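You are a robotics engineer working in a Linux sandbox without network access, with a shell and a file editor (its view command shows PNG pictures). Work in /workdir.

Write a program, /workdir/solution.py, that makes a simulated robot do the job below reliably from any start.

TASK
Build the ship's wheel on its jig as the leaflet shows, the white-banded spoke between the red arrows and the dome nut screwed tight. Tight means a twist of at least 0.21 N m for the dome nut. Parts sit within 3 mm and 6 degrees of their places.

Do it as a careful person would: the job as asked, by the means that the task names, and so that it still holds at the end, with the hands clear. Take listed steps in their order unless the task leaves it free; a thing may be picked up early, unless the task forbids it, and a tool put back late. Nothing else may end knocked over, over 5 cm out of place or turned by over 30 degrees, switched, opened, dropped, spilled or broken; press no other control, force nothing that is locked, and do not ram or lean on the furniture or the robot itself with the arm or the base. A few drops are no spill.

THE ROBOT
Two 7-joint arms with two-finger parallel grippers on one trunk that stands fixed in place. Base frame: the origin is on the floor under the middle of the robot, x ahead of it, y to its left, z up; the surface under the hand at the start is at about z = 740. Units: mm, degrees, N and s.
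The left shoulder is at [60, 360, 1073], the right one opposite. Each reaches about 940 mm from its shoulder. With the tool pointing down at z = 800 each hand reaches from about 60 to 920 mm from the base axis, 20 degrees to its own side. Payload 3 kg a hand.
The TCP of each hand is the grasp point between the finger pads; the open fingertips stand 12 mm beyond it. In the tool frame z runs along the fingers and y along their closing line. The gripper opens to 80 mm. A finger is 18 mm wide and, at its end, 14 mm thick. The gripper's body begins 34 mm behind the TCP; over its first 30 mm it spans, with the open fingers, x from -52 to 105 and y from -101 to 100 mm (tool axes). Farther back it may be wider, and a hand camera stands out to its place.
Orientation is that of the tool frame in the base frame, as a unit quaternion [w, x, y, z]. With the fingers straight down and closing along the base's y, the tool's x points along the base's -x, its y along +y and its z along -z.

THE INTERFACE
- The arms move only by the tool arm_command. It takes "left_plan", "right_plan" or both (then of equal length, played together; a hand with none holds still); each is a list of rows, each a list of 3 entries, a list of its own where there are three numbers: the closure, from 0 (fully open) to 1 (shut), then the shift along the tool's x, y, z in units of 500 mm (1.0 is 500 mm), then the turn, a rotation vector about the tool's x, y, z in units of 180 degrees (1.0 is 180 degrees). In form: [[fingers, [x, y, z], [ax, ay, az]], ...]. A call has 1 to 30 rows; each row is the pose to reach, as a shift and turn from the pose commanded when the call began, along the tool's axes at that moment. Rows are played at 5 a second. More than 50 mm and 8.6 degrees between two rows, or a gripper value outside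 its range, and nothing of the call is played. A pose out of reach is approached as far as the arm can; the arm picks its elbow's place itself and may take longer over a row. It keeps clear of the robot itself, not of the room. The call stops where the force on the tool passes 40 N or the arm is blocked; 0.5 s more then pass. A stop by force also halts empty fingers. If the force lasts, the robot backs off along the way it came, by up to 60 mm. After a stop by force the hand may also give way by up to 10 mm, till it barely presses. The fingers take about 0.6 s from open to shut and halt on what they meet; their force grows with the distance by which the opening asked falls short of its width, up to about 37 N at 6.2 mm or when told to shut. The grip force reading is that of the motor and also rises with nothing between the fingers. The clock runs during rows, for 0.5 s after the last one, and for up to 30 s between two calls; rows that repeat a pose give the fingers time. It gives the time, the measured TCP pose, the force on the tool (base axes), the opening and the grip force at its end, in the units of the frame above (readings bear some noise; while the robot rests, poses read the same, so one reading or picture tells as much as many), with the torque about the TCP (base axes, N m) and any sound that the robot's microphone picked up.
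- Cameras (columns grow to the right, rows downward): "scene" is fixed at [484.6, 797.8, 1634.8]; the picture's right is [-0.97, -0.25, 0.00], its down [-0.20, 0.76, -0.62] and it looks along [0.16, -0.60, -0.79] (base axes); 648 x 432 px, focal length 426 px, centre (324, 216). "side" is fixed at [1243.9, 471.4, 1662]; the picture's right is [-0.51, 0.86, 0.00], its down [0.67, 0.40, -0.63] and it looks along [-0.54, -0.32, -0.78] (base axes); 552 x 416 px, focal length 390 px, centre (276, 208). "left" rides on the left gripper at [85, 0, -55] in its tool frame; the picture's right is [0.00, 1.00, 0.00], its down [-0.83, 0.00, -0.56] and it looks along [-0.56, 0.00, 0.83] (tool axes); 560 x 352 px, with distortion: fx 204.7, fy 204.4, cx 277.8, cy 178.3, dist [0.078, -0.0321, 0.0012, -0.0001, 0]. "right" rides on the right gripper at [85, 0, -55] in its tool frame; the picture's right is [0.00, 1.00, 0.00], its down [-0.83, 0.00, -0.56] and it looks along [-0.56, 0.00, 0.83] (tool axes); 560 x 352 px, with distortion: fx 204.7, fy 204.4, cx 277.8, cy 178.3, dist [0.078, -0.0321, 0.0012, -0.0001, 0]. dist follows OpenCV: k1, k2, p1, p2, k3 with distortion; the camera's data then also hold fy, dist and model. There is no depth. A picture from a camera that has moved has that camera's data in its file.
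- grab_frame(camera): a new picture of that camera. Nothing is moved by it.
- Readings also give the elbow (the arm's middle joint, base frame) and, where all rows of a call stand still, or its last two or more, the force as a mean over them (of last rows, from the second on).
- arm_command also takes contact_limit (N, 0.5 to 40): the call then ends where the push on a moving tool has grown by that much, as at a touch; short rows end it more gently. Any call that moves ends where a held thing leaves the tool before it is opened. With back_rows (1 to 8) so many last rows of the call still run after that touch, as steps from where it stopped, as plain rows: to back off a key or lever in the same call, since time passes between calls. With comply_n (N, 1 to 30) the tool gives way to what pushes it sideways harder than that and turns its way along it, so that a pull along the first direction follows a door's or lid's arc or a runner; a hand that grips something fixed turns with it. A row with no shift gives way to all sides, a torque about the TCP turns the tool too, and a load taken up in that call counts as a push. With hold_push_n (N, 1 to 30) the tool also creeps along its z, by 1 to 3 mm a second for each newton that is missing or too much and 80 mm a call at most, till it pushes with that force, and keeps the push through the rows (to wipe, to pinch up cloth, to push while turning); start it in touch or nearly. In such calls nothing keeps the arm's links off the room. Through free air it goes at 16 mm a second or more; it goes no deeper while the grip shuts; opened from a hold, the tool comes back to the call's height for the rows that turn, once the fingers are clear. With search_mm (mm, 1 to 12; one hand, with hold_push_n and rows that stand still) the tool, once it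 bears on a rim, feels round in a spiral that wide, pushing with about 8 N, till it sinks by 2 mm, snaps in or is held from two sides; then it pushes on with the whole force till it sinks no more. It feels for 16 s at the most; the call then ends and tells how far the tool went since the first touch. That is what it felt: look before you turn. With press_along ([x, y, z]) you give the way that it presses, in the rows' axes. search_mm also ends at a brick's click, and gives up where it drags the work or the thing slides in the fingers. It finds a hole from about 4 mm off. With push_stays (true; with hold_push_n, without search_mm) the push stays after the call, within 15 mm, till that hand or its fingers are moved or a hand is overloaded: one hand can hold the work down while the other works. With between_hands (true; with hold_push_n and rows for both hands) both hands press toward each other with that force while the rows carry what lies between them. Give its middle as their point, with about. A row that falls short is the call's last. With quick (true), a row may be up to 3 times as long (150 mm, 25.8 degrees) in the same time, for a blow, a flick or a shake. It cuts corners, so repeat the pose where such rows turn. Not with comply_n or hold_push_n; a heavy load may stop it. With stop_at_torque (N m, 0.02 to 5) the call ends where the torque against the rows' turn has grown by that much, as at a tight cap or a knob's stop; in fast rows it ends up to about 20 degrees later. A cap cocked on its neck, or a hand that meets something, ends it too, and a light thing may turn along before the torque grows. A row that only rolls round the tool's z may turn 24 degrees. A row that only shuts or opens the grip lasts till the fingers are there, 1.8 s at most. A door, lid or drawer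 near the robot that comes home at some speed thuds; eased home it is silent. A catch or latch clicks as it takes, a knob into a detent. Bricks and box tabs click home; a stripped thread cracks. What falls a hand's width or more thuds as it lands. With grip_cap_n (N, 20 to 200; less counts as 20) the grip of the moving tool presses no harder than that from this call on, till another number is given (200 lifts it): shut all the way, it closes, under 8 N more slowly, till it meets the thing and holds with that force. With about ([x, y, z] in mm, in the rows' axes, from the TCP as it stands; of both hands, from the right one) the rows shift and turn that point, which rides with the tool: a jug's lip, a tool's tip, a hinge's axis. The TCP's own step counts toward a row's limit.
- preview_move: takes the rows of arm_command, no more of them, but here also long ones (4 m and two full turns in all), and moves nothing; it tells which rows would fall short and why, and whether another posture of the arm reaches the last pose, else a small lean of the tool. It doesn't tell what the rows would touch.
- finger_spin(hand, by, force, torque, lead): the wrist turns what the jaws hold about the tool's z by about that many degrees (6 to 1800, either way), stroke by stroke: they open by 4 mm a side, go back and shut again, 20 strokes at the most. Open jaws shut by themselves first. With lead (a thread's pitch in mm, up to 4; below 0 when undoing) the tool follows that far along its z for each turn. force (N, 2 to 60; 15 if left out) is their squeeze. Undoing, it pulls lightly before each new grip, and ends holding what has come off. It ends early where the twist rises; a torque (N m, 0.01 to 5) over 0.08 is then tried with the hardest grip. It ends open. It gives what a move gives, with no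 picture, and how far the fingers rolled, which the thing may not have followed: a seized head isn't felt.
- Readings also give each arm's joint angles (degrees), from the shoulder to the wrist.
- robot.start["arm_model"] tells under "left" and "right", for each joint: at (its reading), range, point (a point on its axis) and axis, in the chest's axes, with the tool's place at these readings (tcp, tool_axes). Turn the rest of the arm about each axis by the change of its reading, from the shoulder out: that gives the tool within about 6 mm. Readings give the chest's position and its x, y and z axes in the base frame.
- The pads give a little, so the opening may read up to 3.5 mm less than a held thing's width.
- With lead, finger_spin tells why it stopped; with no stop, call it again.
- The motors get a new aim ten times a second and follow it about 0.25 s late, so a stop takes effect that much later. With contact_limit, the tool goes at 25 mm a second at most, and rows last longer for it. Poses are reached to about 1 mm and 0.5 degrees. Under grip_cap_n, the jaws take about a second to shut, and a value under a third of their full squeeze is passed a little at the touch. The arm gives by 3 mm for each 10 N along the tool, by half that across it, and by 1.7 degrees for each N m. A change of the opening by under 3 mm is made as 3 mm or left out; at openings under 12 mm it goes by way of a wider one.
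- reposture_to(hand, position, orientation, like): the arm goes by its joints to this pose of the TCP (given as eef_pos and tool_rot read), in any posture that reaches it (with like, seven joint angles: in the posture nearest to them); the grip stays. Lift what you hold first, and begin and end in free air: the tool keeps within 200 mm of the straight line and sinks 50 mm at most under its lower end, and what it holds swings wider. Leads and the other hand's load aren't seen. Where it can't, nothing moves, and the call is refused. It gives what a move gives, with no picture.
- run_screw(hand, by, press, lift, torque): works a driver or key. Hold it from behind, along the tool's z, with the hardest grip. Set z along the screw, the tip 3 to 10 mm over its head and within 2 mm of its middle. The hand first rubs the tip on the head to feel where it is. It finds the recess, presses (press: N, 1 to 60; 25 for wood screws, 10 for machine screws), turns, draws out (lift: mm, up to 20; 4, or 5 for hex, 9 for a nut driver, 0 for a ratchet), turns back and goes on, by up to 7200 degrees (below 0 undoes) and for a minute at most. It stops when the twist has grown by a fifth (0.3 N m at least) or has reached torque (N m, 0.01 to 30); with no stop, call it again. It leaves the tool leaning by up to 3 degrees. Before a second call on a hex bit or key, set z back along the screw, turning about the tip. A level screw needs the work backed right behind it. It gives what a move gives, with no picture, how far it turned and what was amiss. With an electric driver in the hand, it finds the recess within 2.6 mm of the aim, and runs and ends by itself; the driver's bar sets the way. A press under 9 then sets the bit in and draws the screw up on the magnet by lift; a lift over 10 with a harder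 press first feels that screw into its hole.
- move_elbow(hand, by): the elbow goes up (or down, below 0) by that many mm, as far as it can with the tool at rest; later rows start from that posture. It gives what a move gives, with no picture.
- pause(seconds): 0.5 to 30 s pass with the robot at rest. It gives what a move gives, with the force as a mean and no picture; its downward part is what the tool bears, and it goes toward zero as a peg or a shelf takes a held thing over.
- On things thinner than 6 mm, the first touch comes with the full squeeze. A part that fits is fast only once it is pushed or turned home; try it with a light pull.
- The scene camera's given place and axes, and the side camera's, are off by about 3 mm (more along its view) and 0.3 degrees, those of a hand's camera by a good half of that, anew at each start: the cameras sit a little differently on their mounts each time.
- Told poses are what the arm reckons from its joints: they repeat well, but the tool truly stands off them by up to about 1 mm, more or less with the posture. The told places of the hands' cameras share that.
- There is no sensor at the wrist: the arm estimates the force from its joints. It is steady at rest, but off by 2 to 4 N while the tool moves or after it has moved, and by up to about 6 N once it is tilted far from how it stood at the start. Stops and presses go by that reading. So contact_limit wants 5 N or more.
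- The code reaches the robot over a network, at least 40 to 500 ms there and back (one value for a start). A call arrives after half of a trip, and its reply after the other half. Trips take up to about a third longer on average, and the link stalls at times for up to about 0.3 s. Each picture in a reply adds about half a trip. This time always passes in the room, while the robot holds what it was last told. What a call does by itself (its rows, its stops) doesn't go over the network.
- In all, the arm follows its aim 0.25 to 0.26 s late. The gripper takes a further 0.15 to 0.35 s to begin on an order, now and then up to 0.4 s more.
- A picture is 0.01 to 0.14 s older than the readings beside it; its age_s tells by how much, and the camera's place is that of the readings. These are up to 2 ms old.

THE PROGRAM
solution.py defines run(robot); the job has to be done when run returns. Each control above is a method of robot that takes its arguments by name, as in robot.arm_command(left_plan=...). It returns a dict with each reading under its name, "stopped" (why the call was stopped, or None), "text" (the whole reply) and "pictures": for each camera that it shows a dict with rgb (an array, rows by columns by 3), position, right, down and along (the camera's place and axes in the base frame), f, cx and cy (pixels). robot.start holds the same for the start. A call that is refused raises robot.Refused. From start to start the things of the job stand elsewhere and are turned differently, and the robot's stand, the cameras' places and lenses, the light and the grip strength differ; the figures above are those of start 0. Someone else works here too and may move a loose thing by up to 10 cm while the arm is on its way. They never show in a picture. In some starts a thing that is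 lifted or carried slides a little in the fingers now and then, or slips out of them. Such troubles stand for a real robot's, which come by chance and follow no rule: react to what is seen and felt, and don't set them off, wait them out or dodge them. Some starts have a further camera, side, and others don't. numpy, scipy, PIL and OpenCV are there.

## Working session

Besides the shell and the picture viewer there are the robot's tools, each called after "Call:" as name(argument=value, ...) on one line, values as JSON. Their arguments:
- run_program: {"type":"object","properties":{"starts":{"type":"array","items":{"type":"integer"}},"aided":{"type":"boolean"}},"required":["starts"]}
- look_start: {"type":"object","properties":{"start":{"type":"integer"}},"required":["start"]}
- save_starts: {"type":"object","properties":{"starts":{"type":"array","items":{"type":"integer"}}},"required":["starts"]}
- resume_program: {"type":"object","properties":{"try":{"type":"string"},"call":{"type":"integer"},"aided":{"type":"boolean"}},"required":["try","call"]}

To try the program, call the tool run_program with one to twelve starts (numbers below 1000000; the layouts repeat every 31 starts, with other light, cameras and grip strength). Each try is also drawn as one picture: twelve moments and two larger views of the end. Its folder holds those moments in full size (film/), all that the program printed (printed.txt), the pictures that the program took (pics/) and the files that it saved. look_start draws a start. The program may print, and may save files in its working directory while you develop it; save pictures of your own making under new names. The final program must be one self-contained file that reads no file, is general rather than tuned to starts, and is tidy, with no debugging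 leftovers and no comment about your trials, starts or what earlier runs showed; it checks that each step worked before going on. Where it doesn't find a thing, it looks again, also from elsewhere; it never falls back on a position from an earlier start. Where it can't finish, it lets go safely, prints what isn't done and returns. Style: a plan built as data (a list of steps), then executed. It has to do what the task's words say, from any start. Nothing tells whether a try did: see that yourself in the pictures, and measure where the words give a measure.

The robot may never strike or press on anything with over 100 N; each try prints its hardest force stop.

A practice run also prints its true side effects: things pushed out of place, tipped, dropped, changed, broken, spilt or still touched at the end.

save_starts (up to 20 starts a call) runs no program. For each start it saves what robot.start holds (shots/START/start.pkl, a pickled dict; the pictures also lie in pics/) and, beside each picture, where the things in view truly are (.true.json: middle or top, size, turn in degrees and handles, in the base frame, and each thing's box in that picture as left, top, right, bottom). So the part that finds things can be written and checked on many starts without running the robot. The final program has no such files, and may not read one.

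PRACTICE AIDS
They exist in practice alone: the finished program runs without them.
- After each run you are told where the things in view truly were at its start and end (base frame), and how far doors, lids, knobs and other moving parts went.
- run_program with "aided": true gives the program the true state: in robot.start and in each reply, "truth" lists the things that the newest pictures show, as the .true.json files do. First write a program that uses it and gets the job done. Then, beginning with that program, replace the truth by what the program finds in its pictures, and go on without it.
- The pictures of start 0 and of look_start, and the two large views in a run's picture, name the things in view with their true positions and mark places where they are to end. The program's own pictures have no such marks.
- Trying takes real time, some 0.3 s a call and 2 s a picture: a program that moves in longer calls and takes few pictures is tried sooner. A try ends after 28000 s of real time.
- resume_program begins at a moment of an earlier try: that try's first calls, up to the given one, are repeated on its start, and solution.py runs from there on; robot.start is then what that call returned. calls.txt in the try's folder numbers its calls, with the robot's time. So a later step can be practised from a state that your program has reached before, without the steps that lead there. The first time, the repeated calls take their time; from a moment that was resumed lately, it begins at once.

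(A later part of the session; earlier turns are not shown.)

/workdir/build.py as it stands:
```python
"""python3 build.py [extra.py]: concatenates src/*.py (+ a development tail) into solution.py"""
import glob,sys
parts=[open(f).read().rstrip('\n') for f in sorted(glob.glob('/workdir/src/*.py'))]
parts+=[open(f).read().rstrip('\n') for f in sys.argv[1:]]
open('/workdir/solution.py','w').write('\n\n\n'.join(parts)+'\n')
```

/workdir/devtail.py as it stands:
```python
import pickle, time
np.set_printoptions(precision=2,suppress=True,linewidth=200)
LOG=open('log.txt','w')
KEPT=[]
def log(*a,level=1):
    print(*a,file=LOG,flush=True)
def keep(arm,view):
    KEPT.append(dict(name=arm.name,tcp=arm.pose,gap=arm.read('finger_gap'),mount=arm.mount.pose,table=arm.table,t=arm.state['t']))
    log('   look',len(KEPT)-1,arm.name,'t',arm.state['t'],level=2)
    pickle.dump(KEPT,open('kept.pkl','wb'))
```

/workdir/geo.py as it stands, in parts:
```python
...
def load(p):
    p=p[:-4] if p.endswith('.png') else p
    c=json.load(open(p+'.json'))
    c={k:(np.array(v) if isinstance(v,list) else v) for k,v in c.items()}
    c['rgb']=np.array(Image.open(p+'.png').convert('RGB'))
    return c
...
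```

```bash
cd /workdir; ./R 031; ./L 031 stock 170 | head -70
```

```text
== 031_start20 missing {'dome nut': 1} ?dom(540,-158,763 t146 0.87) relayr171 ?dom(620,-360,754 t91 0.86) relayr38 ?dom(721,-358,740 t0 0.91) |nut F0.3 |check END []
stock [] missing {'dome nut': 1}
  sight 0.87 [ 0.5  -0.35  0.88  0.02 -0.05  0.17]
  sight 0.88 [-0.08  1.17  1.4   0.07  0.05  0.08]
  sight 0.87 [-0.58 -0.59  0.61  0.01 -0.   -0.24]
   lie 0 [ 543.7  -157.3   758.27   18.27   -6.62  -13.33] 0.8855386
   lie 45 [ 545.94 -154.95  753.64   -8.6     7.57   41.3 ] 0.8969957
   lie 90 [ 544.9  -155.33  752.76   11.92  -10.7    34.18] 0.89998156
   lie 125 [ 546.35 -155.68  752.77  -13.36   17.4    38.62] 0.9413836
   rough [([541.0, -159.0, 764.0, -56.0, 136.0, 6.0], 0.87), ([541.0, -159.0, 764.0, -55.0, 136.0, 6.0], 0.87), ([541.0, -159.0, 764.0, 20.0, 150.0, 27.0], 0.87)]
 search dome nut [ 540. -159.] [ 540.76 -158.88  763.49   20.56  149.93   27.08] 0.87
   recheck dome nut loose [-0.    0.   -0.    0.03  0.02 -0.02] 0.87
   recheck spoke 270 [-0.46  0.71 -0.01  0.86 -0.65 -0.7 ] 0.85
   recheck spoke 225 [-0.29 -0.31 -0.23  1.09 -0.54  0.06] 0.87
   recheck segment 247.5 [ 0.13  1.17 -0.12 -0.23 -0.63  1.32] 0.94
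 way right 172 ('relay', array([ 620., -280.]), 84, array([ -8.,   5.,   1.,  16.,  59., -27.]), 27.7) [ 540.77 -158.88] lean 29 [107.  61.   1.] [124.  18. -72.]
 inspect [-0.03 -0.52 -0.34  0.   -0.   -0.53] 0.9
 way right 171 ('relay', array([ 620., -360.]), 84, array([ -7.,   4.,   5.,  20.,  73., -26.]), 27.7) [ 540.54 -159.45] lean 43 [91. 82.  1.] [127.  11. -44.]
 down None [-0.16 -0.56 -0.19 -0.29 -0.2   0.14] [2.0, 1.4, -0.3] 34.7
 gap 27.5 33.1
 path 17 [795, 795, 795, 795, 795, 794]
 brought [-26.  32.  24. 127.  38.  18. -69.] 27.5
  lower  [-0.83  0.44  0.25  0.25 -0.03 -0.14] [1.4, 1.0, 3.1]
  sight 0.0 [0. 0. 0. 0. 0. 0.]
  sight 0.88 [0.6  1.14 0.29 0.11 0.03 0.09]
  sight 0.84 [-0.35 -0.09 -0.06  0.01  0.05 -0.06]
   lie 0 [ 630.32 -355.92  756.2    -2.51   -0.66   26.94] 0.9417958
   lie 45 [ 631.28 -354.91  754.87   27.66  -24.48   80.74] 0.93847424
   lie 90 [ 631.78 -354.58  753.06    0.67    3.28   30.23] 0.943608
   lie 125 [ 631.61 -354.73  752.47   -3.42  -24.59   33.32] 0.9328215
   rough [([621.0, -361.0, 754.0, 25.0, 97.0, 68.0], 0.87), ([621.0, -361.0, 754.0, 25.0, 97.0, 68.0], 0.87), ([621.0, -361.0, 754.0, -25.0, 89.0, 23.0], 0.86)]
 search dome nut [ 620.26 -360.15] [ 620.75 -360.64  754.13  -24.1    88.91   23.14] 0.86
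   recheck dome nut loose [-0.   -0.   -0.   -0.01 -0.02  0.14] 0.86
 way right 38 ('relay', array([ 720., -360.]), 12, array([ -6.,   0.,  13.,   0., 135.,   0.]), 32) [ 620.75 -360.65] lean 46 [ 77.  88. -26.] [108.  16. -80.]
 inspect [ 0.12 -0.22 -0.22 -0.   -0.    0.32] 0.9
 way right 38 ('relay', array([ 720., -360.]), 12, array([ -6.,   0.,  13.,   0., 135.,   0.]), 32) [ 620.66 -360.94] lean 46 [ 77.  88. -26.] [108.  16. -80.]
 down None [-0.19  0.49  0.52 -0.03 -0.09 -0.01] [1.7, 0.8, -0.3] 39.3
 gap 31.6 33.2
 path 21 [792, 794, 795, 795, 795, 794, 791]
 brought [-38.  49.  37. 110.  16.  19. -89.] 31.6
  lower  [-0.14 -0.01 -0.22 -0.23  0.17  0.12] [1.7, -1.2, 1.2]
  sight 0.0 [0. 0. 0. 0. 0. 0.]
  sight 0.86 [ 0.07  0.58 -0.03 -0.01  0.05  0.1 ]
  sight 0.85 [-0.43  0.45 -0.01  0.02 -0.02 -0.06]
   lie 0 [ 720.75 -359.1   752.61   -0.73    3.21    1.63] 0.9421328
   lie 45 [ 721.07 -359.14  752.4    -1.28  -32.89    3.57] 0.9362901
   lie 90 [ 720.01 -360.46  746.67  -17.24  -15.42 -115.23] 0.8894906
   lie 125 [ 720.43 -360.53  748.29    3.38   28.16  -70.73] 0.8989988
   rough [([721.0, -359.0, 740.0, 1.0, -0.0, 0.0], 0.91), ([721.0, -359.0, 740.0, 0.0, -1.0, 60.0], 0.91), ([721.0, -359.0, 740.0, 1.0, -0.0, 0.0], 0.91)]
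 search dome nut [ 719.92 -360.16] [ 721.01 -358.63  740.      0.      0.      0.2 ] 0.91
   recheck dome nut loose [-0.   -0.    0.3   0.51 -0.43  0.01] 0.91
STEP start the dome nut
 way right 1 final [ 721.01 -358.63] lean 0 [ 99.  35. -30.] [ 84.  47. -23.]
 inspect [-0.26  0.07  0.36  0.    0.   -0.22] 0.94
 way right 1 final [ 720.75 -358.56] lean 0 [ 99.  35. -30.] [ 84.  47. -23.]
 down None [ 0.15  0.05  0.26 -0.14  0.08 -0.17] [0.6, 1.3, 0.8] 35.0
 gap 27.5 33.1
 path 21 [786, 786, 786, 786, 786, 799, 831]
 brought [ 29.  47.  10.  84.  -9.  49. -18.] 27.5
  sight 0.89 [-0.71  0.68  0.72  0.04  0.08  0.05]
  held [-1.67 -0.32  0.21 -0.1   1.44  1.38] 0.87 [] 
  lower STOP [-0.52  0.16  3.9  -0.05  0.04 -0.  ] [-0.4, -1.2, -0.4]
  feel ['the right tool went since the first touch: [-0.1, 0.1, 0.0]', 'stopped in row 2 (right hand): it sank and bears again, or is held from two sides; the commanded p
  FELT 0.3
 spin ['t: 1563.3', 'fingers rolled: 720.0', 'strokes: 6'] [635.56  69.81 812.53] 42.7
  sight 0.9 [-0.69  0.21  0.05  0.03  0.06  0.08]
 confirm [-0.99 -0.25  7.06  0.29  0.31 -0.  ] 0.88
 nominal [-0.99 -0.25 -0.  ]
STEP tighten the dome nut
 inspect [ 0.39  0.82  0.13  0.    0.   -0.53] 0.86
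 down None [-0.34  0.15 -0.11 -0.1   0.06 -0.09] [-0.3, -0.7, 1.3] 34.5
```

View /workdir/runs/031_start20/film.png

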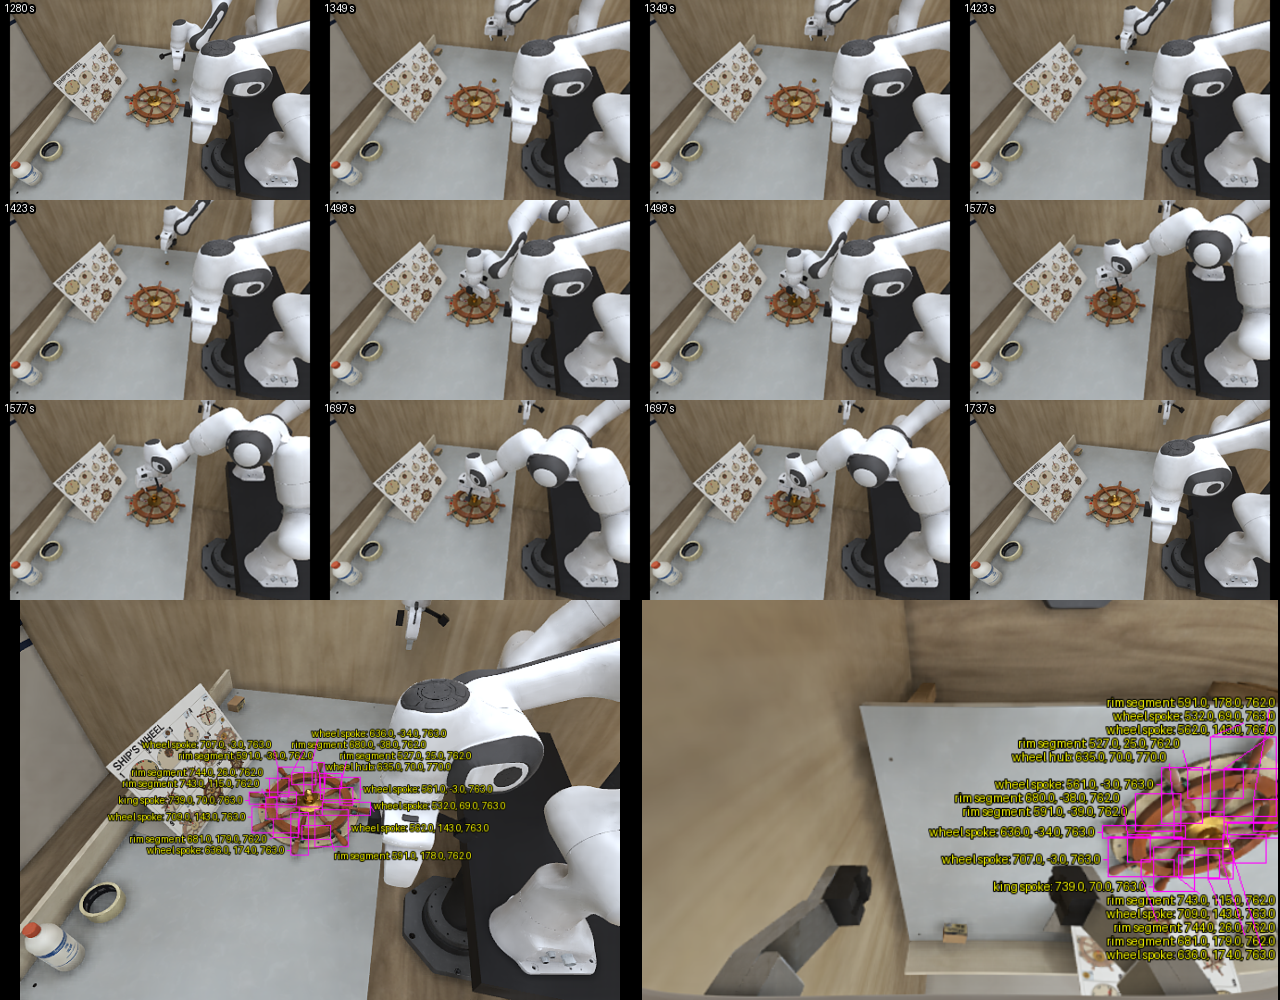

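```bash
cd /workdir; sed -e 's/%JIG%/(685,120)/' -e 's/%N%/10/' -e 's/%LOST%/[(SEGMENT,(561,-121))]/' -e 's/%STOP%/11/' t_resume.py > /tmp/t.py; python3 build.py devtail.py /tmp/t.py; cat t_drop2.py
```

```text
import random,os
DROP_P={'hub':.6,'spoke':.35,'white-banded spoke':.6,'segment':.3,'cap':.6,'dome nut':.6}
_bring=Job.bring
_dropped=Counter()
def bring(self,arm,goal):
    rng=random.Random(time.time())
    path=carrying_path(arm,goal,self)
    key=(len(self.seated))
    over=list(range(len(path)))
    if _dropped[key]<2 and rng.random()<DROP_P[arm.part.kind.name]:
        _dropped[key]+=1
        k=rng.choice(over+over[-1:])
        log("FORCED",arm.part.kind.name,k,len(path))
        gap=arm.read("finger_gap")
        poses=path[:k+1]
        if len(poses)>4: arm.go(*poses[:-3]);poses=poses[-3:]
        else: arm.go(poses[0])
        # open while moving
        rows=[arm.aim]
        for pose in poses+path[k+1:k+2]:
            start,twist=rows[-1],to_twist(inverse(arm.error@rows[-1])@pose)
            n=math.ceil(max(np.linalg.norm(twist[:3])/45,np.linalg.norm(twist[3:])/8,.1))
            rows+=[start@from_twist(twist*(i+1)/n) for i in range(n)]
        rows=rows[1:]+rows[-1:]*2
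        plan=[]
        for i,r in enumerate(rows):
            t=to_twist(inverse(arm.aim)@r)
            plan.append([1.0 if i<len(rows)-6 else 1-(gap+14)/80,(t[:3]/500).tolist(),(t[3:]/180).tolist()])
        arm.state=self.robot.arm_command(**{f"{arm.name}_plan":plan});arm.aim=arm.told
        arm.open_to(gap+25)
        arm.go(arm.within_reach(shifted(arm.pose,(0,0,25))))
        arm.held=inverse(arm.pose)@shifted(arm.pose,(0,0,-25))@arm.held
        raise Trouble("forced drop")
    _bring(self,arm,goal)
Job.bring=bring
```

Call:
resume_program(try="028_start18", call=536)

```text
start 18: the program crashed; ended at 1190 s after 54 calls; force stops 0; side effects: none; picture: runs/032_start18/film.png
truly, at the start (base frame, mm): wheel hub middle [839.0, -89.0, 758.0], turned -162.0 degrees; wheel spoke middle [732.0, 474.0, 751.0], turned 90.0 degrees; rim segment middle [492.0, -123.0, 750.0], turned 3.0 degrees; wheel spoke middle [591.0, 449.0, 751.0], turned -91.0 degrees; rim segment middle [502.0, -311.0, 750.0], turned 15.0 degrees; king spoke middle [638.0, 468.0, 751.0], turned 92.0 degrees; rim segment middle [550.0, -120.0, 750.0], turned -5.0 degrees; wheel spoke middle [879.0, 374.0, 751.0], turned 85.0 degrees; rim segment middle [573.0, -294.0, 750.0], turned 4.0 degrees; wheel spoke middle [495.0, 426.0, 751.0], turned -89.0 degrees; rim segment middle [878.0, -287.0, 750.0], turned 172.0 degrees; wheel spoke middle [691.0, 432.0, 751.0], turned -91.0 degrees; rim segment middle [629.0, -226.0, 750.0], turned -12.0 degrees; wheel spoke middle [803.0, 351.0, 751.0], turned -84.0 degrees; rim segment middle [696.0, -101.0, 750.0], turned 54.0 degrees; wheel spoke middle [541.0, 428.0, 751.0], turned 94.0 degrees
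truly, at the end (base frame, mm): wheel hub middle [685.0, 119.0, 770.0], turned 179.0 degrees; wheel spoke middle [758.0, 193.0, 763.0], turned 45.0 degrees; rim segment middle [492.0, -123.0, 750.0], turned 3.0 degrees; wheel spoke middle [612.0, 47.0, 763.0], turned -135.0 degrees; rim segment middle [502.0, -311.0, 750.0], turned 15.0 degrees; king spoke middle [788.0, 120.0, 763.0], turned 0.0 degrees; rim segment middle [793.0, 165.0, 762.0], turned 23.0 degrees; wheel spoke middle [612.0, 193.0, 763.0], turned 135.0 degrees; rim segment middle [573.0, -294.0, 750.0], turned 4.0 degrees; wheel spoke middle [582.0, 120.0, 763.0], turned 180.0 degrees; rim segment middle [878.0, -287.0, 750.0], turned 172.0 degrees; wheel spoke middle [758.0, 46.0, 763.0], turned -45.0 degrees; rim segment middle [643.0, -234.0, 750.0], turned 1.0 degrees; wheel spoke middle [685.0, 17.0, 763.0], turned -90.0 degrees; rim segment middle [564.0, -128.0, 750.0], turned -68.0 degrees; wheel spoke middle [686.0, 223.0, 763.0], turned 90.0 degrees
Traceback (most recent call last):
  File "solution.py", line 1985, in run
    try: job.take(part)
         ~~~~~~~~^^^^^^
  File "solution.py", line 1726, in take
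    self.lay_down(way.arm, way.goal)
    ~~~~~~~~~~~~~^^^^^^^^^^^^^^^^^^^
  File "solution.py", line 1834, in lay_down
    self.bring(arm, goal)
    ~~~~~~~~~~^^^^^^^^^^^
  File "solution.py", line 1810, in bring
    arm.go(*path)
    ~~~~~~^^^^^^^
  File "solution.py", line 1038, in go
    self.fail(poses[-1], stopped or "out of reach")
    ~~~~~~~~~^^^^^^^^^^^^^^^^^^^^^^^^^^^^^^^^^^^^^^
  File "solution.py", line 1042, in fail
    raise Trouble(f"the {self.name} arm fell short: {why}")
<run_path>.Trouble: the right arm fell short: stopped in row 10 (right hand): the arm was blocked (forearm on something outside); the commanded pose is now the measured one

During handling of the above exception, another exception occurred:

Traceback (most recent call last):
  File "solution.py", line 1986, in run
    except Trouble as t: log("TROUBLE",t);job.free_hands()
                                          ~~~~~~~~~~~~~~^^
  File "solution.py", line 1854, in free_hands
    self.lay_down(arm, way.goal if way.arm else shifted(part.pose, (0, 0, TABLE_HEIGHT - part.pose[2, 3])))
    ~~~~~~~~~~~~~^^^^^^^^^^^^^^^^^^^^^^^^^^^^^^^^^^^^^^^^^^^^^^^^^^^^^^^^^^^^^^^^^^^^^^^^^^^^^^^^^^^^^^^^^^
  File "solution.py", line 1841, in lay_down
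    self.back_off(arm)
    ~~~~~~~~~~~~~^^^^^
  File "solution.py", line 1830, in back_off
    arm.go(arm.within_reach(lifted(arm.pose, 30)), arm.within_reach(lifted(arm.pose, LOOK_HEIGHT)))
    ~~~~~~^^^^^^^^^^^^^^^^^^^^^^^^^^^^^^^^^^^^^^^^^^^^^^^^^^^^^^^^^^^^^^^^^^^^^^^^^^^^^^^^^^^^^^^^^
  File "solution.py", line 1038, in go
    self.fail(poses[-1], stopped or "out of reach")
    ~~~~~~~~~^^^^^^^^^^^^^^^^^^^^^^^^^^^^^^^^^^^^^^
  File "solution.py", line 1042, in fail
    raise Trouble(f"the {self.name} arm fell short: {why}")
<run_path>.Trouble: the right arm fell short: stopped in row 3 (right hand): the arm was blocked; the commanded pose is now the measured one
```

```bash
cd /workdir; ./R 032; ./L 032 stock 170 | grep -v -E "sight|lie |rough|recheck" | head -50
```

```text
== 032_start18 ?seg(560,-120,756 t91 0.92) relayr95 !right arm fell short: stopped in row 10 (righ
stock [('seg', 875, -286)] missing {}
 search segment [ 561. -121.] [ 560.69 -120.87  756.72  -97.09  -47.54  -94.99] 0.92
 way right 94 ('relay', array([ 600., -220.]), 60, array([  9.,  -0.,   0., -69., -69.,  69.]), 19.4) [ 560.69 -120.87] lean 1 [ 123.   25. -117.] [ 128.   13. -177.]
 inspect [ 1.04  0.13 -0.66 -0.    0.   -0.53] 0.94
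 way right 95 ('relay', array([ 600., -220.]), 60, array([  9.,  -0.,   0., -69., -69.,  69.]), 19.4) [ 560.4  -121.45] lean 1 [ 124.   24. -116.] [ 128.   12. -177.]
 down None [ 0.2  -0.13  0.27 -0.11 -0.18  0.07] [0.8, 1.8, 0.7] 26.4
 gap 19.5 24.1
 path 9 [797, 798, 799]
TROUBLE the right arm fell short: stopped in row 10 (right hand): the arm was blocked (forearm on something outside); the commanded pose is now the measured one
 path 6 [799, 798]
  lower STOP [-0.01  0.37  0.17  0.   -0.2   0.04] [1.3, 1.3, 0.7]
```

View /workdir/runs/032_start18/film.png

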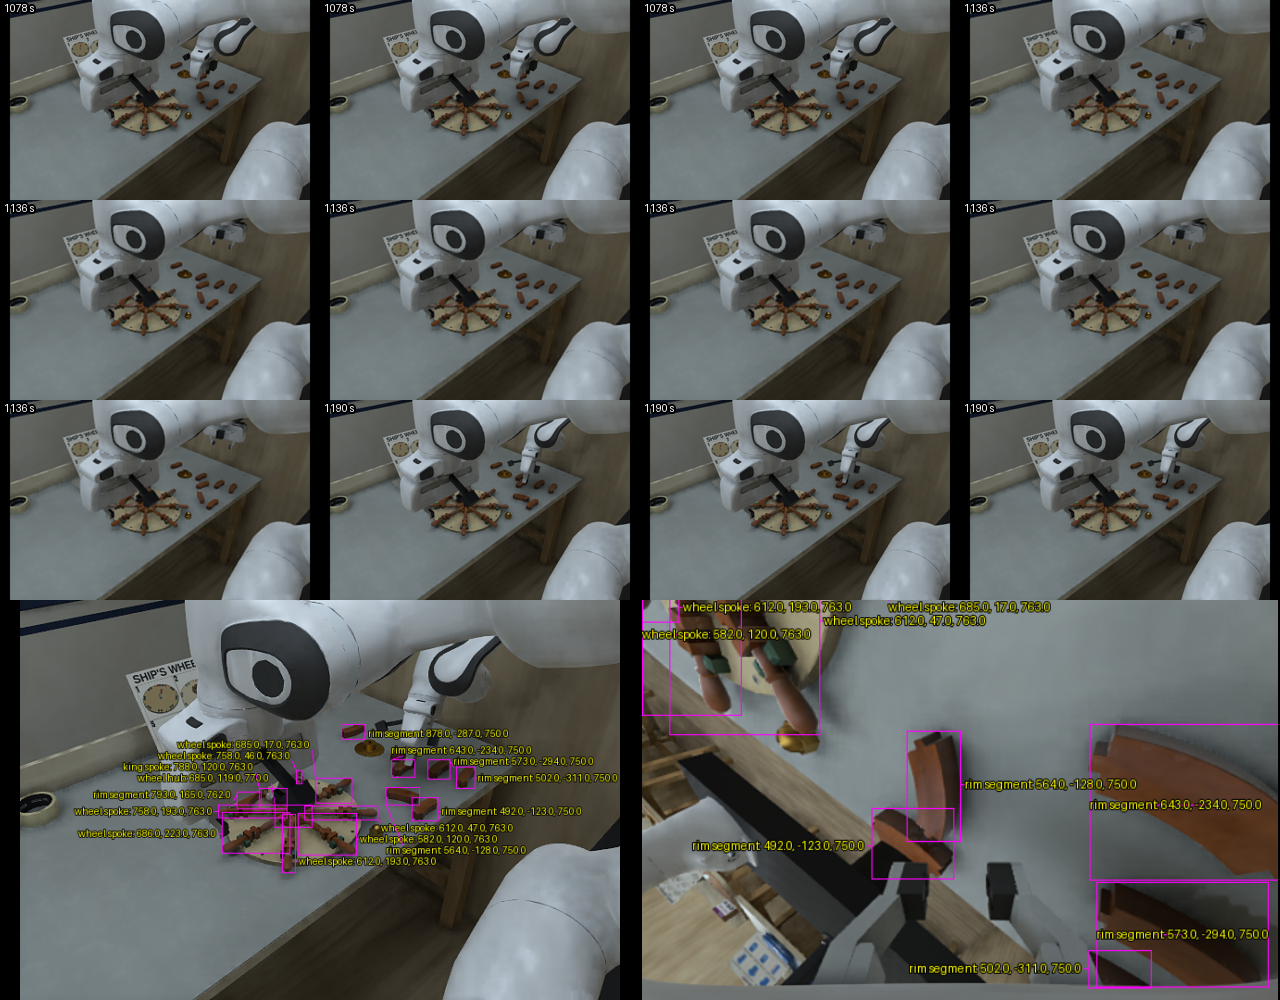

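```bash
cd /workdir; tail -32 runs/032_start18/log.txt | cut -c1-260; tail -14 runs/032_start18/calls.txt | cut -c1-250; ls runs/032_start18 runs/032_start18/film
```

```text
  sight 0.88 [-0.66 -0.51  1.35  0.06  0.08 -0.17]
   lie 0 [ 491.7  -123.78  749.34   -2.96   -0.97    4.74] 0.98467165
   lie 90 [ 560.36 -120.45  754.8    -8.32   -2.27   51.07] 0.9756794
   lie -90 [ 560.59 -121.03  754.77    5.64   -8.08 -127.6 ] 0.98127747
   rough [([561.0, -121.0, 757.0, -96.0, -47.0, -96.0], 0.92), ([561.0, -121.0, 757.0, -97.0, -48.0, -95.0], 0.92), ([561.0, -121.0, 757.0, -97.0, -48.0, -95.0], 0.92)]
 search segment [ 561. -121.] [ 560.69 -120.87  756.72  -97.09  -47.54  -94.99] 0.92
   recheck segment loose [-0.    0.    0.    0.    0.01 -0.02] 0.92
   recheck spoke 225 [-0.58  0.03  0.18  0.17 -0.55 -0.29] 0.9
 way right 94 ('relay', array([ 600., -220.]), 60, array([  9.,  -0.,   0., -69., -69.,  69.]), 19.4) [ 560.69 -120.87] lean 1 [ 123.   25. -117.] [ 128.   13. -177.]
   swing right [-0.27  0.33  0.31  0.07 -0.19  0.17] [  26.   18.    0.  125.    0.   38. -117.] [  26.   18.    0.  125.   -0.   38. -116.] None
   cmd right 3 {} None
   look 18 right t 1165.2
 inspect [ 1.04  0.13 -0.66 -0.    0.   -0.53] 0.94
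 way right 95 ('relay', array([ 600., -220.]), 60, array([  9.,  -0.,   0., -69., -69.,  69.]), 19.4) [ 560.4  -121.45] lean 1 [ 124.   24. -116.] [ 128.   12. -177.]
   cmd right 3 {} None
   cmd right 3 {} None
   cmd right 8 {'contact_limit': 10} None
 down None [ 0.2  -0.13  0.27 -0.11 -0.18  0.07] [0.8, 1.8, 0.7] 26.4
   cmd right 3 {} None
 gap 19.5 24.1
 path 9 [797, 798, 799]
   cmd right 10 {} stopped in row 10 (right hand): the arm was blocked (forearm on something outside); the commanded pose is now the measured one
TROUBLE the right arm fell short: stopped in row 10 (right hand): the arm was blocked (forearm on something outside); the commanded pose is now the measured one
   cmd right 3 {} None
 path 6 [799, 798]
   cmd right 7 {} None
 brought [ -26.   41.   44.  124.    5.   29. -194.] 19.5
   cmd right 12 {'contact_limit': 6.0} stopped in row 12 (right hand): the force on the tool changed by as much as was asked; the commanded pose now lies on the row's line, as far along as the tool got
  lower STOP [-0.01  0.37  0.17  0.   -0.2   0.04] [1.3, 1.3, 0.7]
   cmd right 3 {} None
   cmd right 10 {'contact_limit': 6.0} None
   cmd right 3 {} stopped in row 3 (right hand): the arm was blocked; the commanded pose is now the measured one
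577 1164.0 s reposture_to
578 1165.2 s arm_command
579 1165.5 s grab_frame
580 1168.8 s arm_command
581 1170.1 s arm_command
582 1172.4 s arm_command
583 1174.2 s arm_command
584 1177.7 s arm_command
585 1179.0 s arm_command
586 1181.4 s arm_command
587 1184.7 s arm_command
588 1186.4 s arm_command
589 1189.1 s arm_command
590 1190.4 s arm_command
runs/032_start18:
calls.txt
film
film.png
kept.pkl
log.txt
pics
printed.txt
solution.py

runs/032_start18/film:
00_1078s.png
01_1078s.png
02_1078s.png
03_1136s.png
04_1136s.png
05_1136s.png
06_1136s.png
07_1136s.png
08_1136s.png
09_1190s.png
10_1190s.png
11_1190s.png
```

```bash
cd /workdir; python3 -c "
from PIL import Image
im=Image.open('runs/032_start18/film/11_1190s.png');print(im.size)
im.crop((300,0,648,300)).resize((1044,900),Image.LANCZOS).save('v/a.png')"; cat devtail.py; grep -h -B3 -A3 "something outside" runs/*/log.txt | cut -c1-220 | head -80
```

```text
(640, 400)
import pickle, time
np.set_printoptions(precision=2,suppress=True,linewidth=200)
LOG=open('log.txt','w')
KEPT=[]
def log(*a,level=1):
    print(*a,file=LOG,flush=True)
def keep(arm,view):
    KEPT.append(dict(name=arm.name,tcp=arm.pose,gap=arm.read('finger_gap'),mount=arm.mount.pose,table=arm.table,t=arm.state['t']))
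    log('   look',len(KEPT)-1,arm.name,'t',arm.state['t'],level=2)
    pickle.dump(KEPT,open('kept.pkl','wb'))
   cmd right 3 {} None
 gap 31.6 32.9
 path 13 [811, 789, 789, 789, 789]
   cmd right 15 {} stopped in row 15 (right hand): the arm was blocked (forearm on something outside); the commanded pose is now the measured one
--
   cmd right 3 {} None
 gap 19.5 24.1
 path 9 [797, 798, 799]
   cmd right 10 {} stopped in row 10 (right hand): the arm was blocked (forearm on something outside); the commanded pose is now the measured one
TROUBLE the right arm fell short: stopped in row 10 (right hand): the arm was blocked (forearm on something outside); the commanded pose is now the measured one
   cmd right 3 {} None
 path 6 [799, 798]
   cmd right 7 {} None
```

View /workdir/v/a.png

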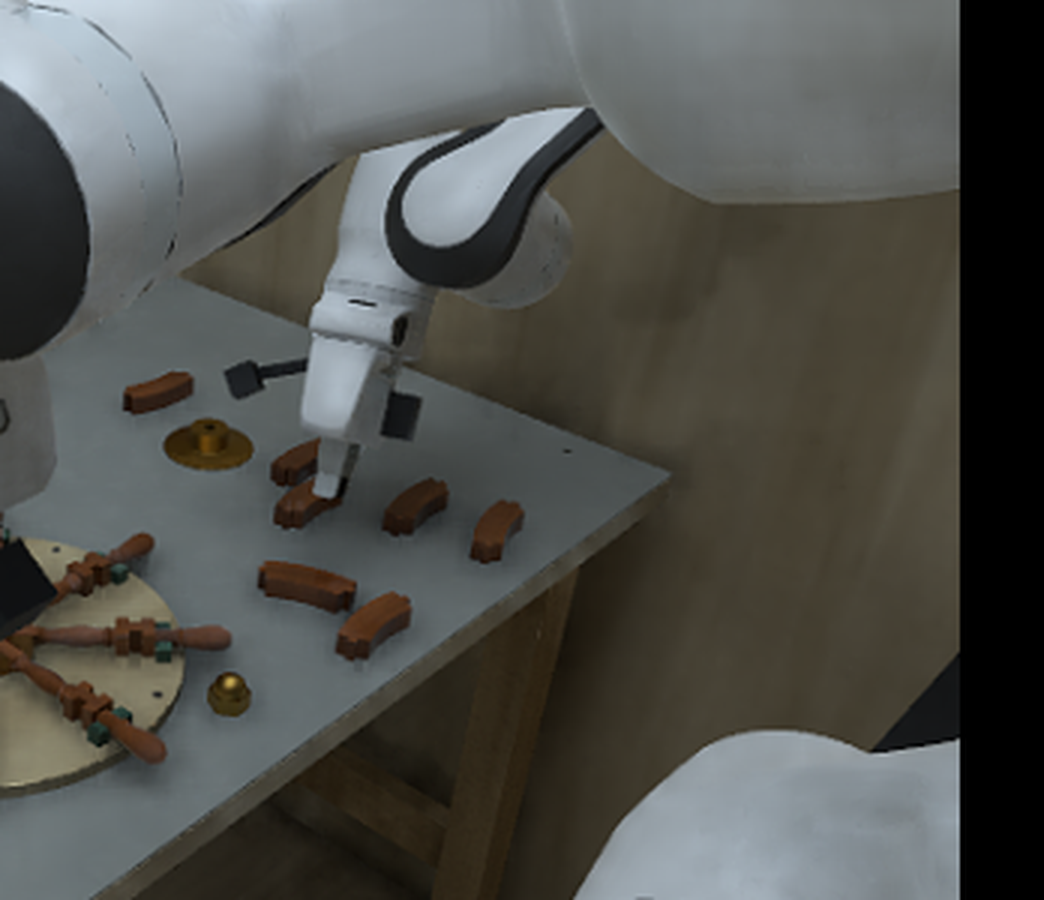

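```bash
cd /workdir; cat > solution.py <<'E'
import numpy as np
def run(robot):
    print(robot.start['text'])
    for cam in ('scene','side'):
        try: robot.grab_frame(camera=cam)
        except Exception as e: print(e)
    print(robot.start['arm_model']['right']['range'] if 'arm_model' in robot.start else '')
E
grep -l "something outside" runs/*/log.txt; grep -B12 -A6 "something outside" runs/029*/log.txt | cut -c1-250
```

```text
runs/029_start20/log.txt
runs/032_start18/log.txt
   swing right [ 0.19 -0.44 -0.23  0.07 -0.2   0.11] [ 20.  57.   0.  71.   0.  29. -36.] [ 11.  56.  11.  71.  14.  29. -43.] None
   cmd right 3 {} None
   look 186 right t 3396.0
 inspect [ 0.3   0.54 -0.17  0.    0.   -0.38] 0.94
 way right 199 ('relay', array([ 640., -280.]), 84, array([ -2.,   3.,   5.,  31.,  54., -54.]), 32) [840.31 -79.61] lean 30 [ 62.  23. -39.] [121.  16. -92.]
   cmd right 3 {} None
   cmd right 3 {} None
   cmd right 8 {'contact_limit': 10} None
 down None [ 0.05 -0.04 -0.21 -0.03  0.22 -0.08] [0.7, -1.1, 1.0] 38.8
   cmd right 3 {} None
 gap 31.6 32.9
 path 13 [811, 789, 789, 789, 789]
   cmd right 15 {} stopped in row 15 (right hand): the arm was blocked (forearm on something outside); the commanded pose is now the measured one
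```

Call:
resume_program(try="032_start18", call=584)

```text
start 18: the program ran to its end; ended at 1178 s after 2 calls; force stops 0; side effects: wheel rim is still touched; picture: runs/033_start18/film.png
truly, at the start (base frame, mm): wheel hub middle [839.0, -89.0, 758.0], turned -162.0 degrees; wheel spoke middle [732.0, 474.0, 751.0], turned 90.0 degrees; rim segment middle [492.0, -123.0, 750.0], turned 3.0 degrees; wheel spoke middle [591.0, 449.0, 751.0], turned -91.0 degrees; rim segment middle [502.0, -311.0, 750.0], turned 15.0 degrees; king spoke middle [638.0, 468.0, 751.0], turned 92.0 degrees; rim segment middle [550.0, -120.0, 750.0], turned -5.0 degrees; wheel spoke middle [879.0, 374.0, 751.0], turned 85.0 degrees; rim segment middle [573.0, -294.0, 750.0], turned 4.0 degrees; wheel spoke middle [495.0, 426.0, 751.0], turned -89.0 degrees; rim segment middle [878.0, -287.0, 750.0], turned 172.0 degrees; wheel spoke middle [691.0, 432.0, 751.0], turned -91.0 degrees; rim segment middle [629.0, -226.0, 750.0], turned -12.0 degrees; wheel spoke middle [803.0, 351.0, 751.0], turned -84.0 degrees; rim segment middle [696.0, -101.0, 750.0], turned 54.0 degrees; wheel spoke middle [541.0, 428.0, 751.0], turned 94.0 degrees
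truly, at the end (base frame, mm): wheel hub middle [685.0, 119.0, 770.0], turned 179.0 degrees; wheel spoke middle [758.0, 193.0, 763.0], turned 45.0 degrees; rim segment middle [492.0, -123.0, 750.0], turned 3.0 degrees; wheel spoke middle [612.0, 47.0, 763.0], turned -135.0 degrees; rim segment middle [502.0, -311.0, 750.0], turned 15.0 degrees; king spoke middle [788.0, 120.0, 763.0], turned 0.0 degrees; rim segment middle [793.0, 165.0, 762.0], turned 23.0 degrees; wheel spoke middle [612.0, 193.0, 763.0], turned 135.0 degrees; rim segment middle [573.0, -294.0, 750.0], turned 4.0 degrees; wheel spoke middle [582.0, 120.0, 763.0], turned 180.0 degrees; rim segment middle [878.0, -287.0, 750.0], turned 172.0 degrees; wheel spoke middle [758.0, 46.0, 763.0], turned -45.0 degrees; rim segment middle [629.0, -226.0, 750.0], turned -12.0 degrees; wheel spoke middle [685.0, 17.0, 763.0], turned -90.0 degrees; rim segment middle [599.0, -214.0, 789.0], turned -98.0 degrees; wheel spoke middle [686.0, 223.0, 763.0], turned 90.0 degrees
t: 1177.7
left_eef_pos: [400.0, 424.4, 1080.2]
left_tool_rot: [-0.001, 0.0, 1.0, 0.0]
left_force: [-1.5, 1.5, -0.4]
left_wrist_torque: [-0.27, -0.31, 0.02]
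left_finger_gap: 80.1
left_grip_force: 0.0
left_joint angles: [-10.1, -37.0, -0.5, 152.1, -0.4, 65.0, -10.4]
left_elbow: [-63.1, 338.9, 1374.8]
right_eef_pos: [597.9, -220.3, 799.4]
right_tool_rot: [-0.251, 0.965, -0.07, 0.021]
right_force: [0.0, 2.9, -0.2]
right_wrist_torque: [-0.11, -0.11, 0.01]
right_finger_gap: 19.5
right_grip_force: 23.4
right_joint angles: [-33.0, 37.6, 42.3, 129.9, 16.9, 15.4, -186.2]
right_elbow: [292.1, -444.9, 1285.9]
right joints allow a turn about the tool's z of: [340.0, -80.0]
the right forearm leant on something, up to 71 N
chest position: [-0.1, 0.2, 1073.0]
chest axes: [[1.0, 0.0, 0.0], [0.0, 1.0, -0.0001], [0.0, 0.0001, 1.0]]
stops so far: 1
stopped in row 10 (right hand): the arm was blocked (forearm on something outside); the commanded pose is now the measured one
[[-164.0, 164.0], [-99.0, 99.0], [-164.0, 164.0], [6.0, 174.0], [-164.0, 164.0], [-33.0, 179.0], [-209.0, 119.0]]
```

```bash
cd /workdir; cat runs/033*/printed.txt; ls runs/033*/pics
```

```text
t: 1177.7
left_eef_pos: [400.0, 424.4, 1080.2]
left_tool_rot: [-0.001, 0.0, 1.0, 0.0]
left_force: [-1.5, 1.5, -0.4]
left_wrist_torque: [-0.27, -0.31, 0.02]
left_finger_gap: 80.1
left_grip_force: 0.0
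left_joint angles: [-10.1, -37.0, -0.5, 152.1, -0.4, 65.0, -10.4]
left_elbow: [-63.1, 338.9, 1374.8]
right_eef_pos: [597.9, -220.3, 799.4]
right_tool_rot: [-0.251, 0.965, -0.07, 0.021]
right_force: [0.0, 2.9, -0.2]
right_wrist_torque: [-0.11, -0.11, 0.01]
right_finger_gap: 19.5
right_grip_force: 23.4
right_joint angles: [-33.0, 37.6, 42.3, 129.9, 16.9, 15.4, -186.2]
right_elbow: [292.1, -444.9, 1285.9]
right joints allow a turn about the tool's z of: [340.0, -80.0]
the right forearm leant on something, up to 71 N
chest position: [-0.1, 0.2, 1073.0]
chest axes: [[1.0, 0.0, 0.0], [0.0, 1.0, -0.0001], [0.0, 0.0001, 1.0]]
stops so far: 1
stopped in row 10 (right hand): the arm was blocked (forearm on something outside); the commanded pose is now the measured one
[[-164.0, 164.0], [-99.0, 99.0], [-164.0, 164.0], [6.0, 174.0], [-164.0, 164.0], [-33.0, 179.0], [-209.0, 119.0]]
645_scene.json
645_scene.png
646_side.json
646_side.png
```

```bash
cd /workdir; python3 -c "
from PIL import Image
a=Image.open('runs/033_start18/pics/645_scene.png');b=Image.open('runs/033_start18/pics/646_side.png')
m=Image.new('RGB',(a.width*3//2+b.width*3//2,max(a.height,b.height)*3//2))
m.paste(a.resize((a.width*3//2,a.height*3//2),Image.LANCZOS),(0,0));m.paste(b.resize((b.width*3//2,b.height*3//2),Image.LANCZOS),(a.width*3//2,0));m.save('v/a.png')"; cat runs/033_start18/pics/646_side.json | head -40 | tr -d '\n ' | cut -c1-500
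```

```text
{"position":[6.3,1483.6,1822.9],"right":[-0.919,-0.3942,0.0],"down":[-0.2168,0.5056,-0.8351],"along":[0.3292,-0.7675,-0.5501],"f":571.5,"cx":276.0,"cy":208.0,"age_s":0.078}
```

View /workdir/v/a.png

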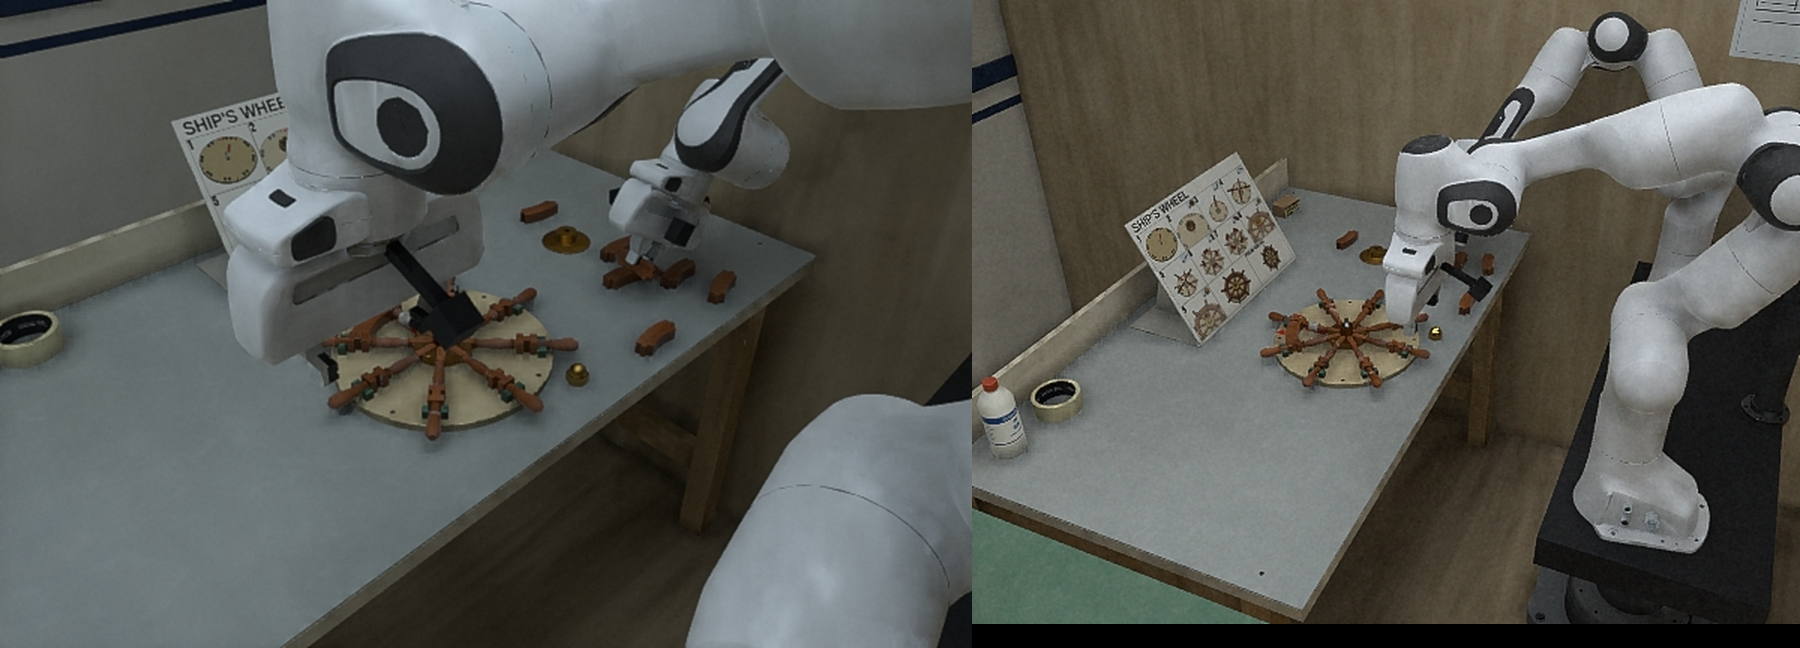

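```bash
cd /workdir; python3 - <<'E'
import json,numpy as np
def bp(f,u,v,z):
    c=json.load(open(f));d=np.array(c['along'])+np.array(c['right'])*(u-c['cx'])/c['f']+np.array(c['down'])*(v-c['cy'])/c['f']
    p=np.array(c['position']);return (p+d*(z-p[2])/d[2]).round()
S='runs/033_start18/pics/645_scene.json';D='runs/033_start18/pics/646_side.json'
print('corner',bp(S,815/1.5,257/1.5,740),bp(D,(1530-972)/1.5,233/1.5,740),'back',bp(D,(1290-972)/1.5,187/1.5,740))
print('wall foot',bp(D,(1500-972)/1.5,440/1.5,0),bp(D,(1560-972)/1.5,450/1.5,0),bp(S,740/1.5,535/1.5,0))
E
python3 -c "
from PIL import Image
b=Image.open('runs/033_start18/pics/646_side.png').crop((250,0,552,340)).resize((906,1020),Image.LANCZOS).point(lambda v:min(255,v*1.6));b.save('v/a.png')"; grep -l "leant" runs/*/printed.txt runs/*/log.txt
```

```text
corner [ 436. -521.  740.] [ 452. -531.  740.] back [1179. -532.  740.]
wall foot [ 478. -527.   -0.] [ 293. -557.    0.] [ 437. -541.    0.]
runs/033_start18/printed.txt
```

View /workdir/v/a.png

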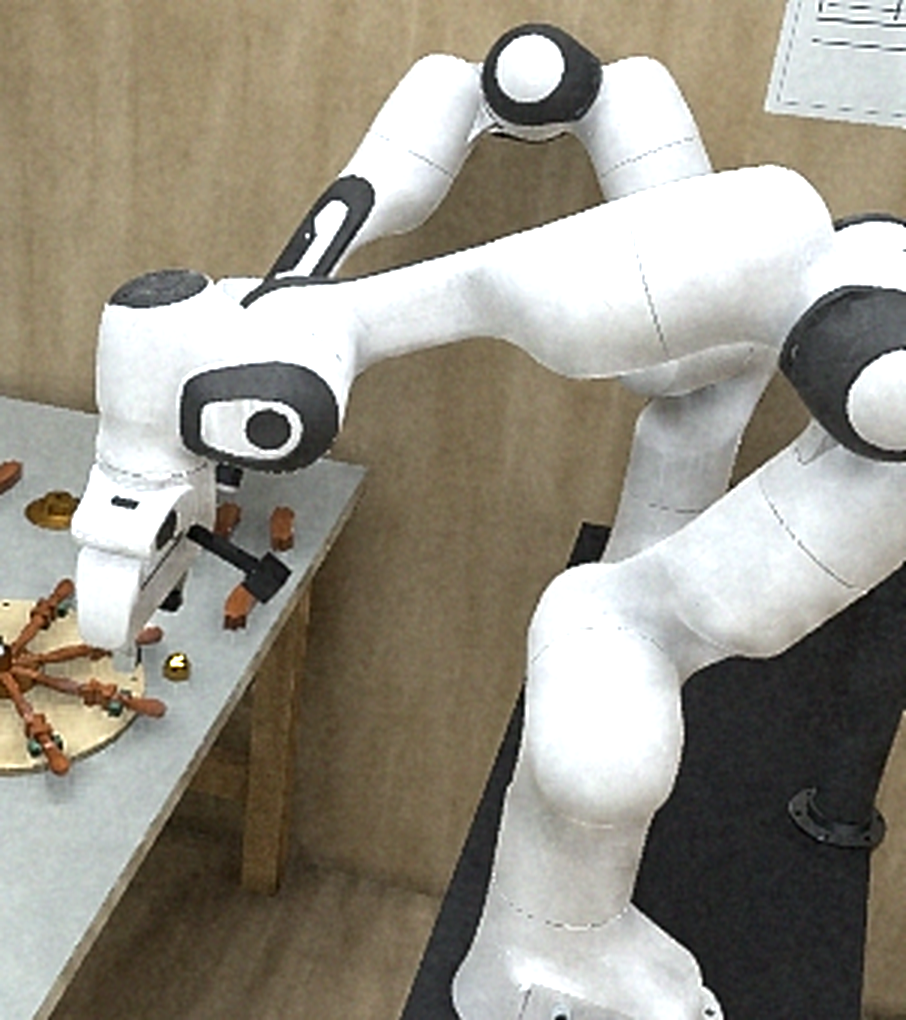

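```bash
cd /workdir; ls shots | tr '\n' ' '; ls shots/0 shots/0/pics; python3 - <<'E'
import pickle,glob,json,numpy as np
for s in range(31):
    try: d=pickle.load(open(f'shots/{s}/start.pkl','rb'))
    except Exception as e: print(s,'none');continue
    tr=[]
    for f in glob.glob(f'shots/{s}/pics/*.true.json'): 
        j=json.load(open(f)); tr+= j if isinstance(j,list) else j.get('things',[])
    ys=[t['middle'][1] for t in tr if 'middle' in t]
    print(s,np.round(d['left_eef_pos']),np.round(d['right_eef_pos']),np.round(d['right_elbow']),np.round(d['chest position']),'parts y',min(ys),max(ys),list(d['pictures']))
E
```

```text
0 1 10 11 12 13 14 15 16 17 18 19 2 20 21 22 23 24 25 26 27 28 29 3 30 4 5 6 7 8 9 shots/0:
pics
start.pkl

shots/0/pics:
000_left.json
000_left.png
000_left.true.json
000_right.json
000_right.png
000_right.true.json
000_scene.json
000_scene.png
000_scene.true.json
000_side.json
000_side.png
000_side.true.jsonTraceback (most recent call last):
  File "<stdin>", line 9, in <module>
ValueError: min() iterable argument is empty
```

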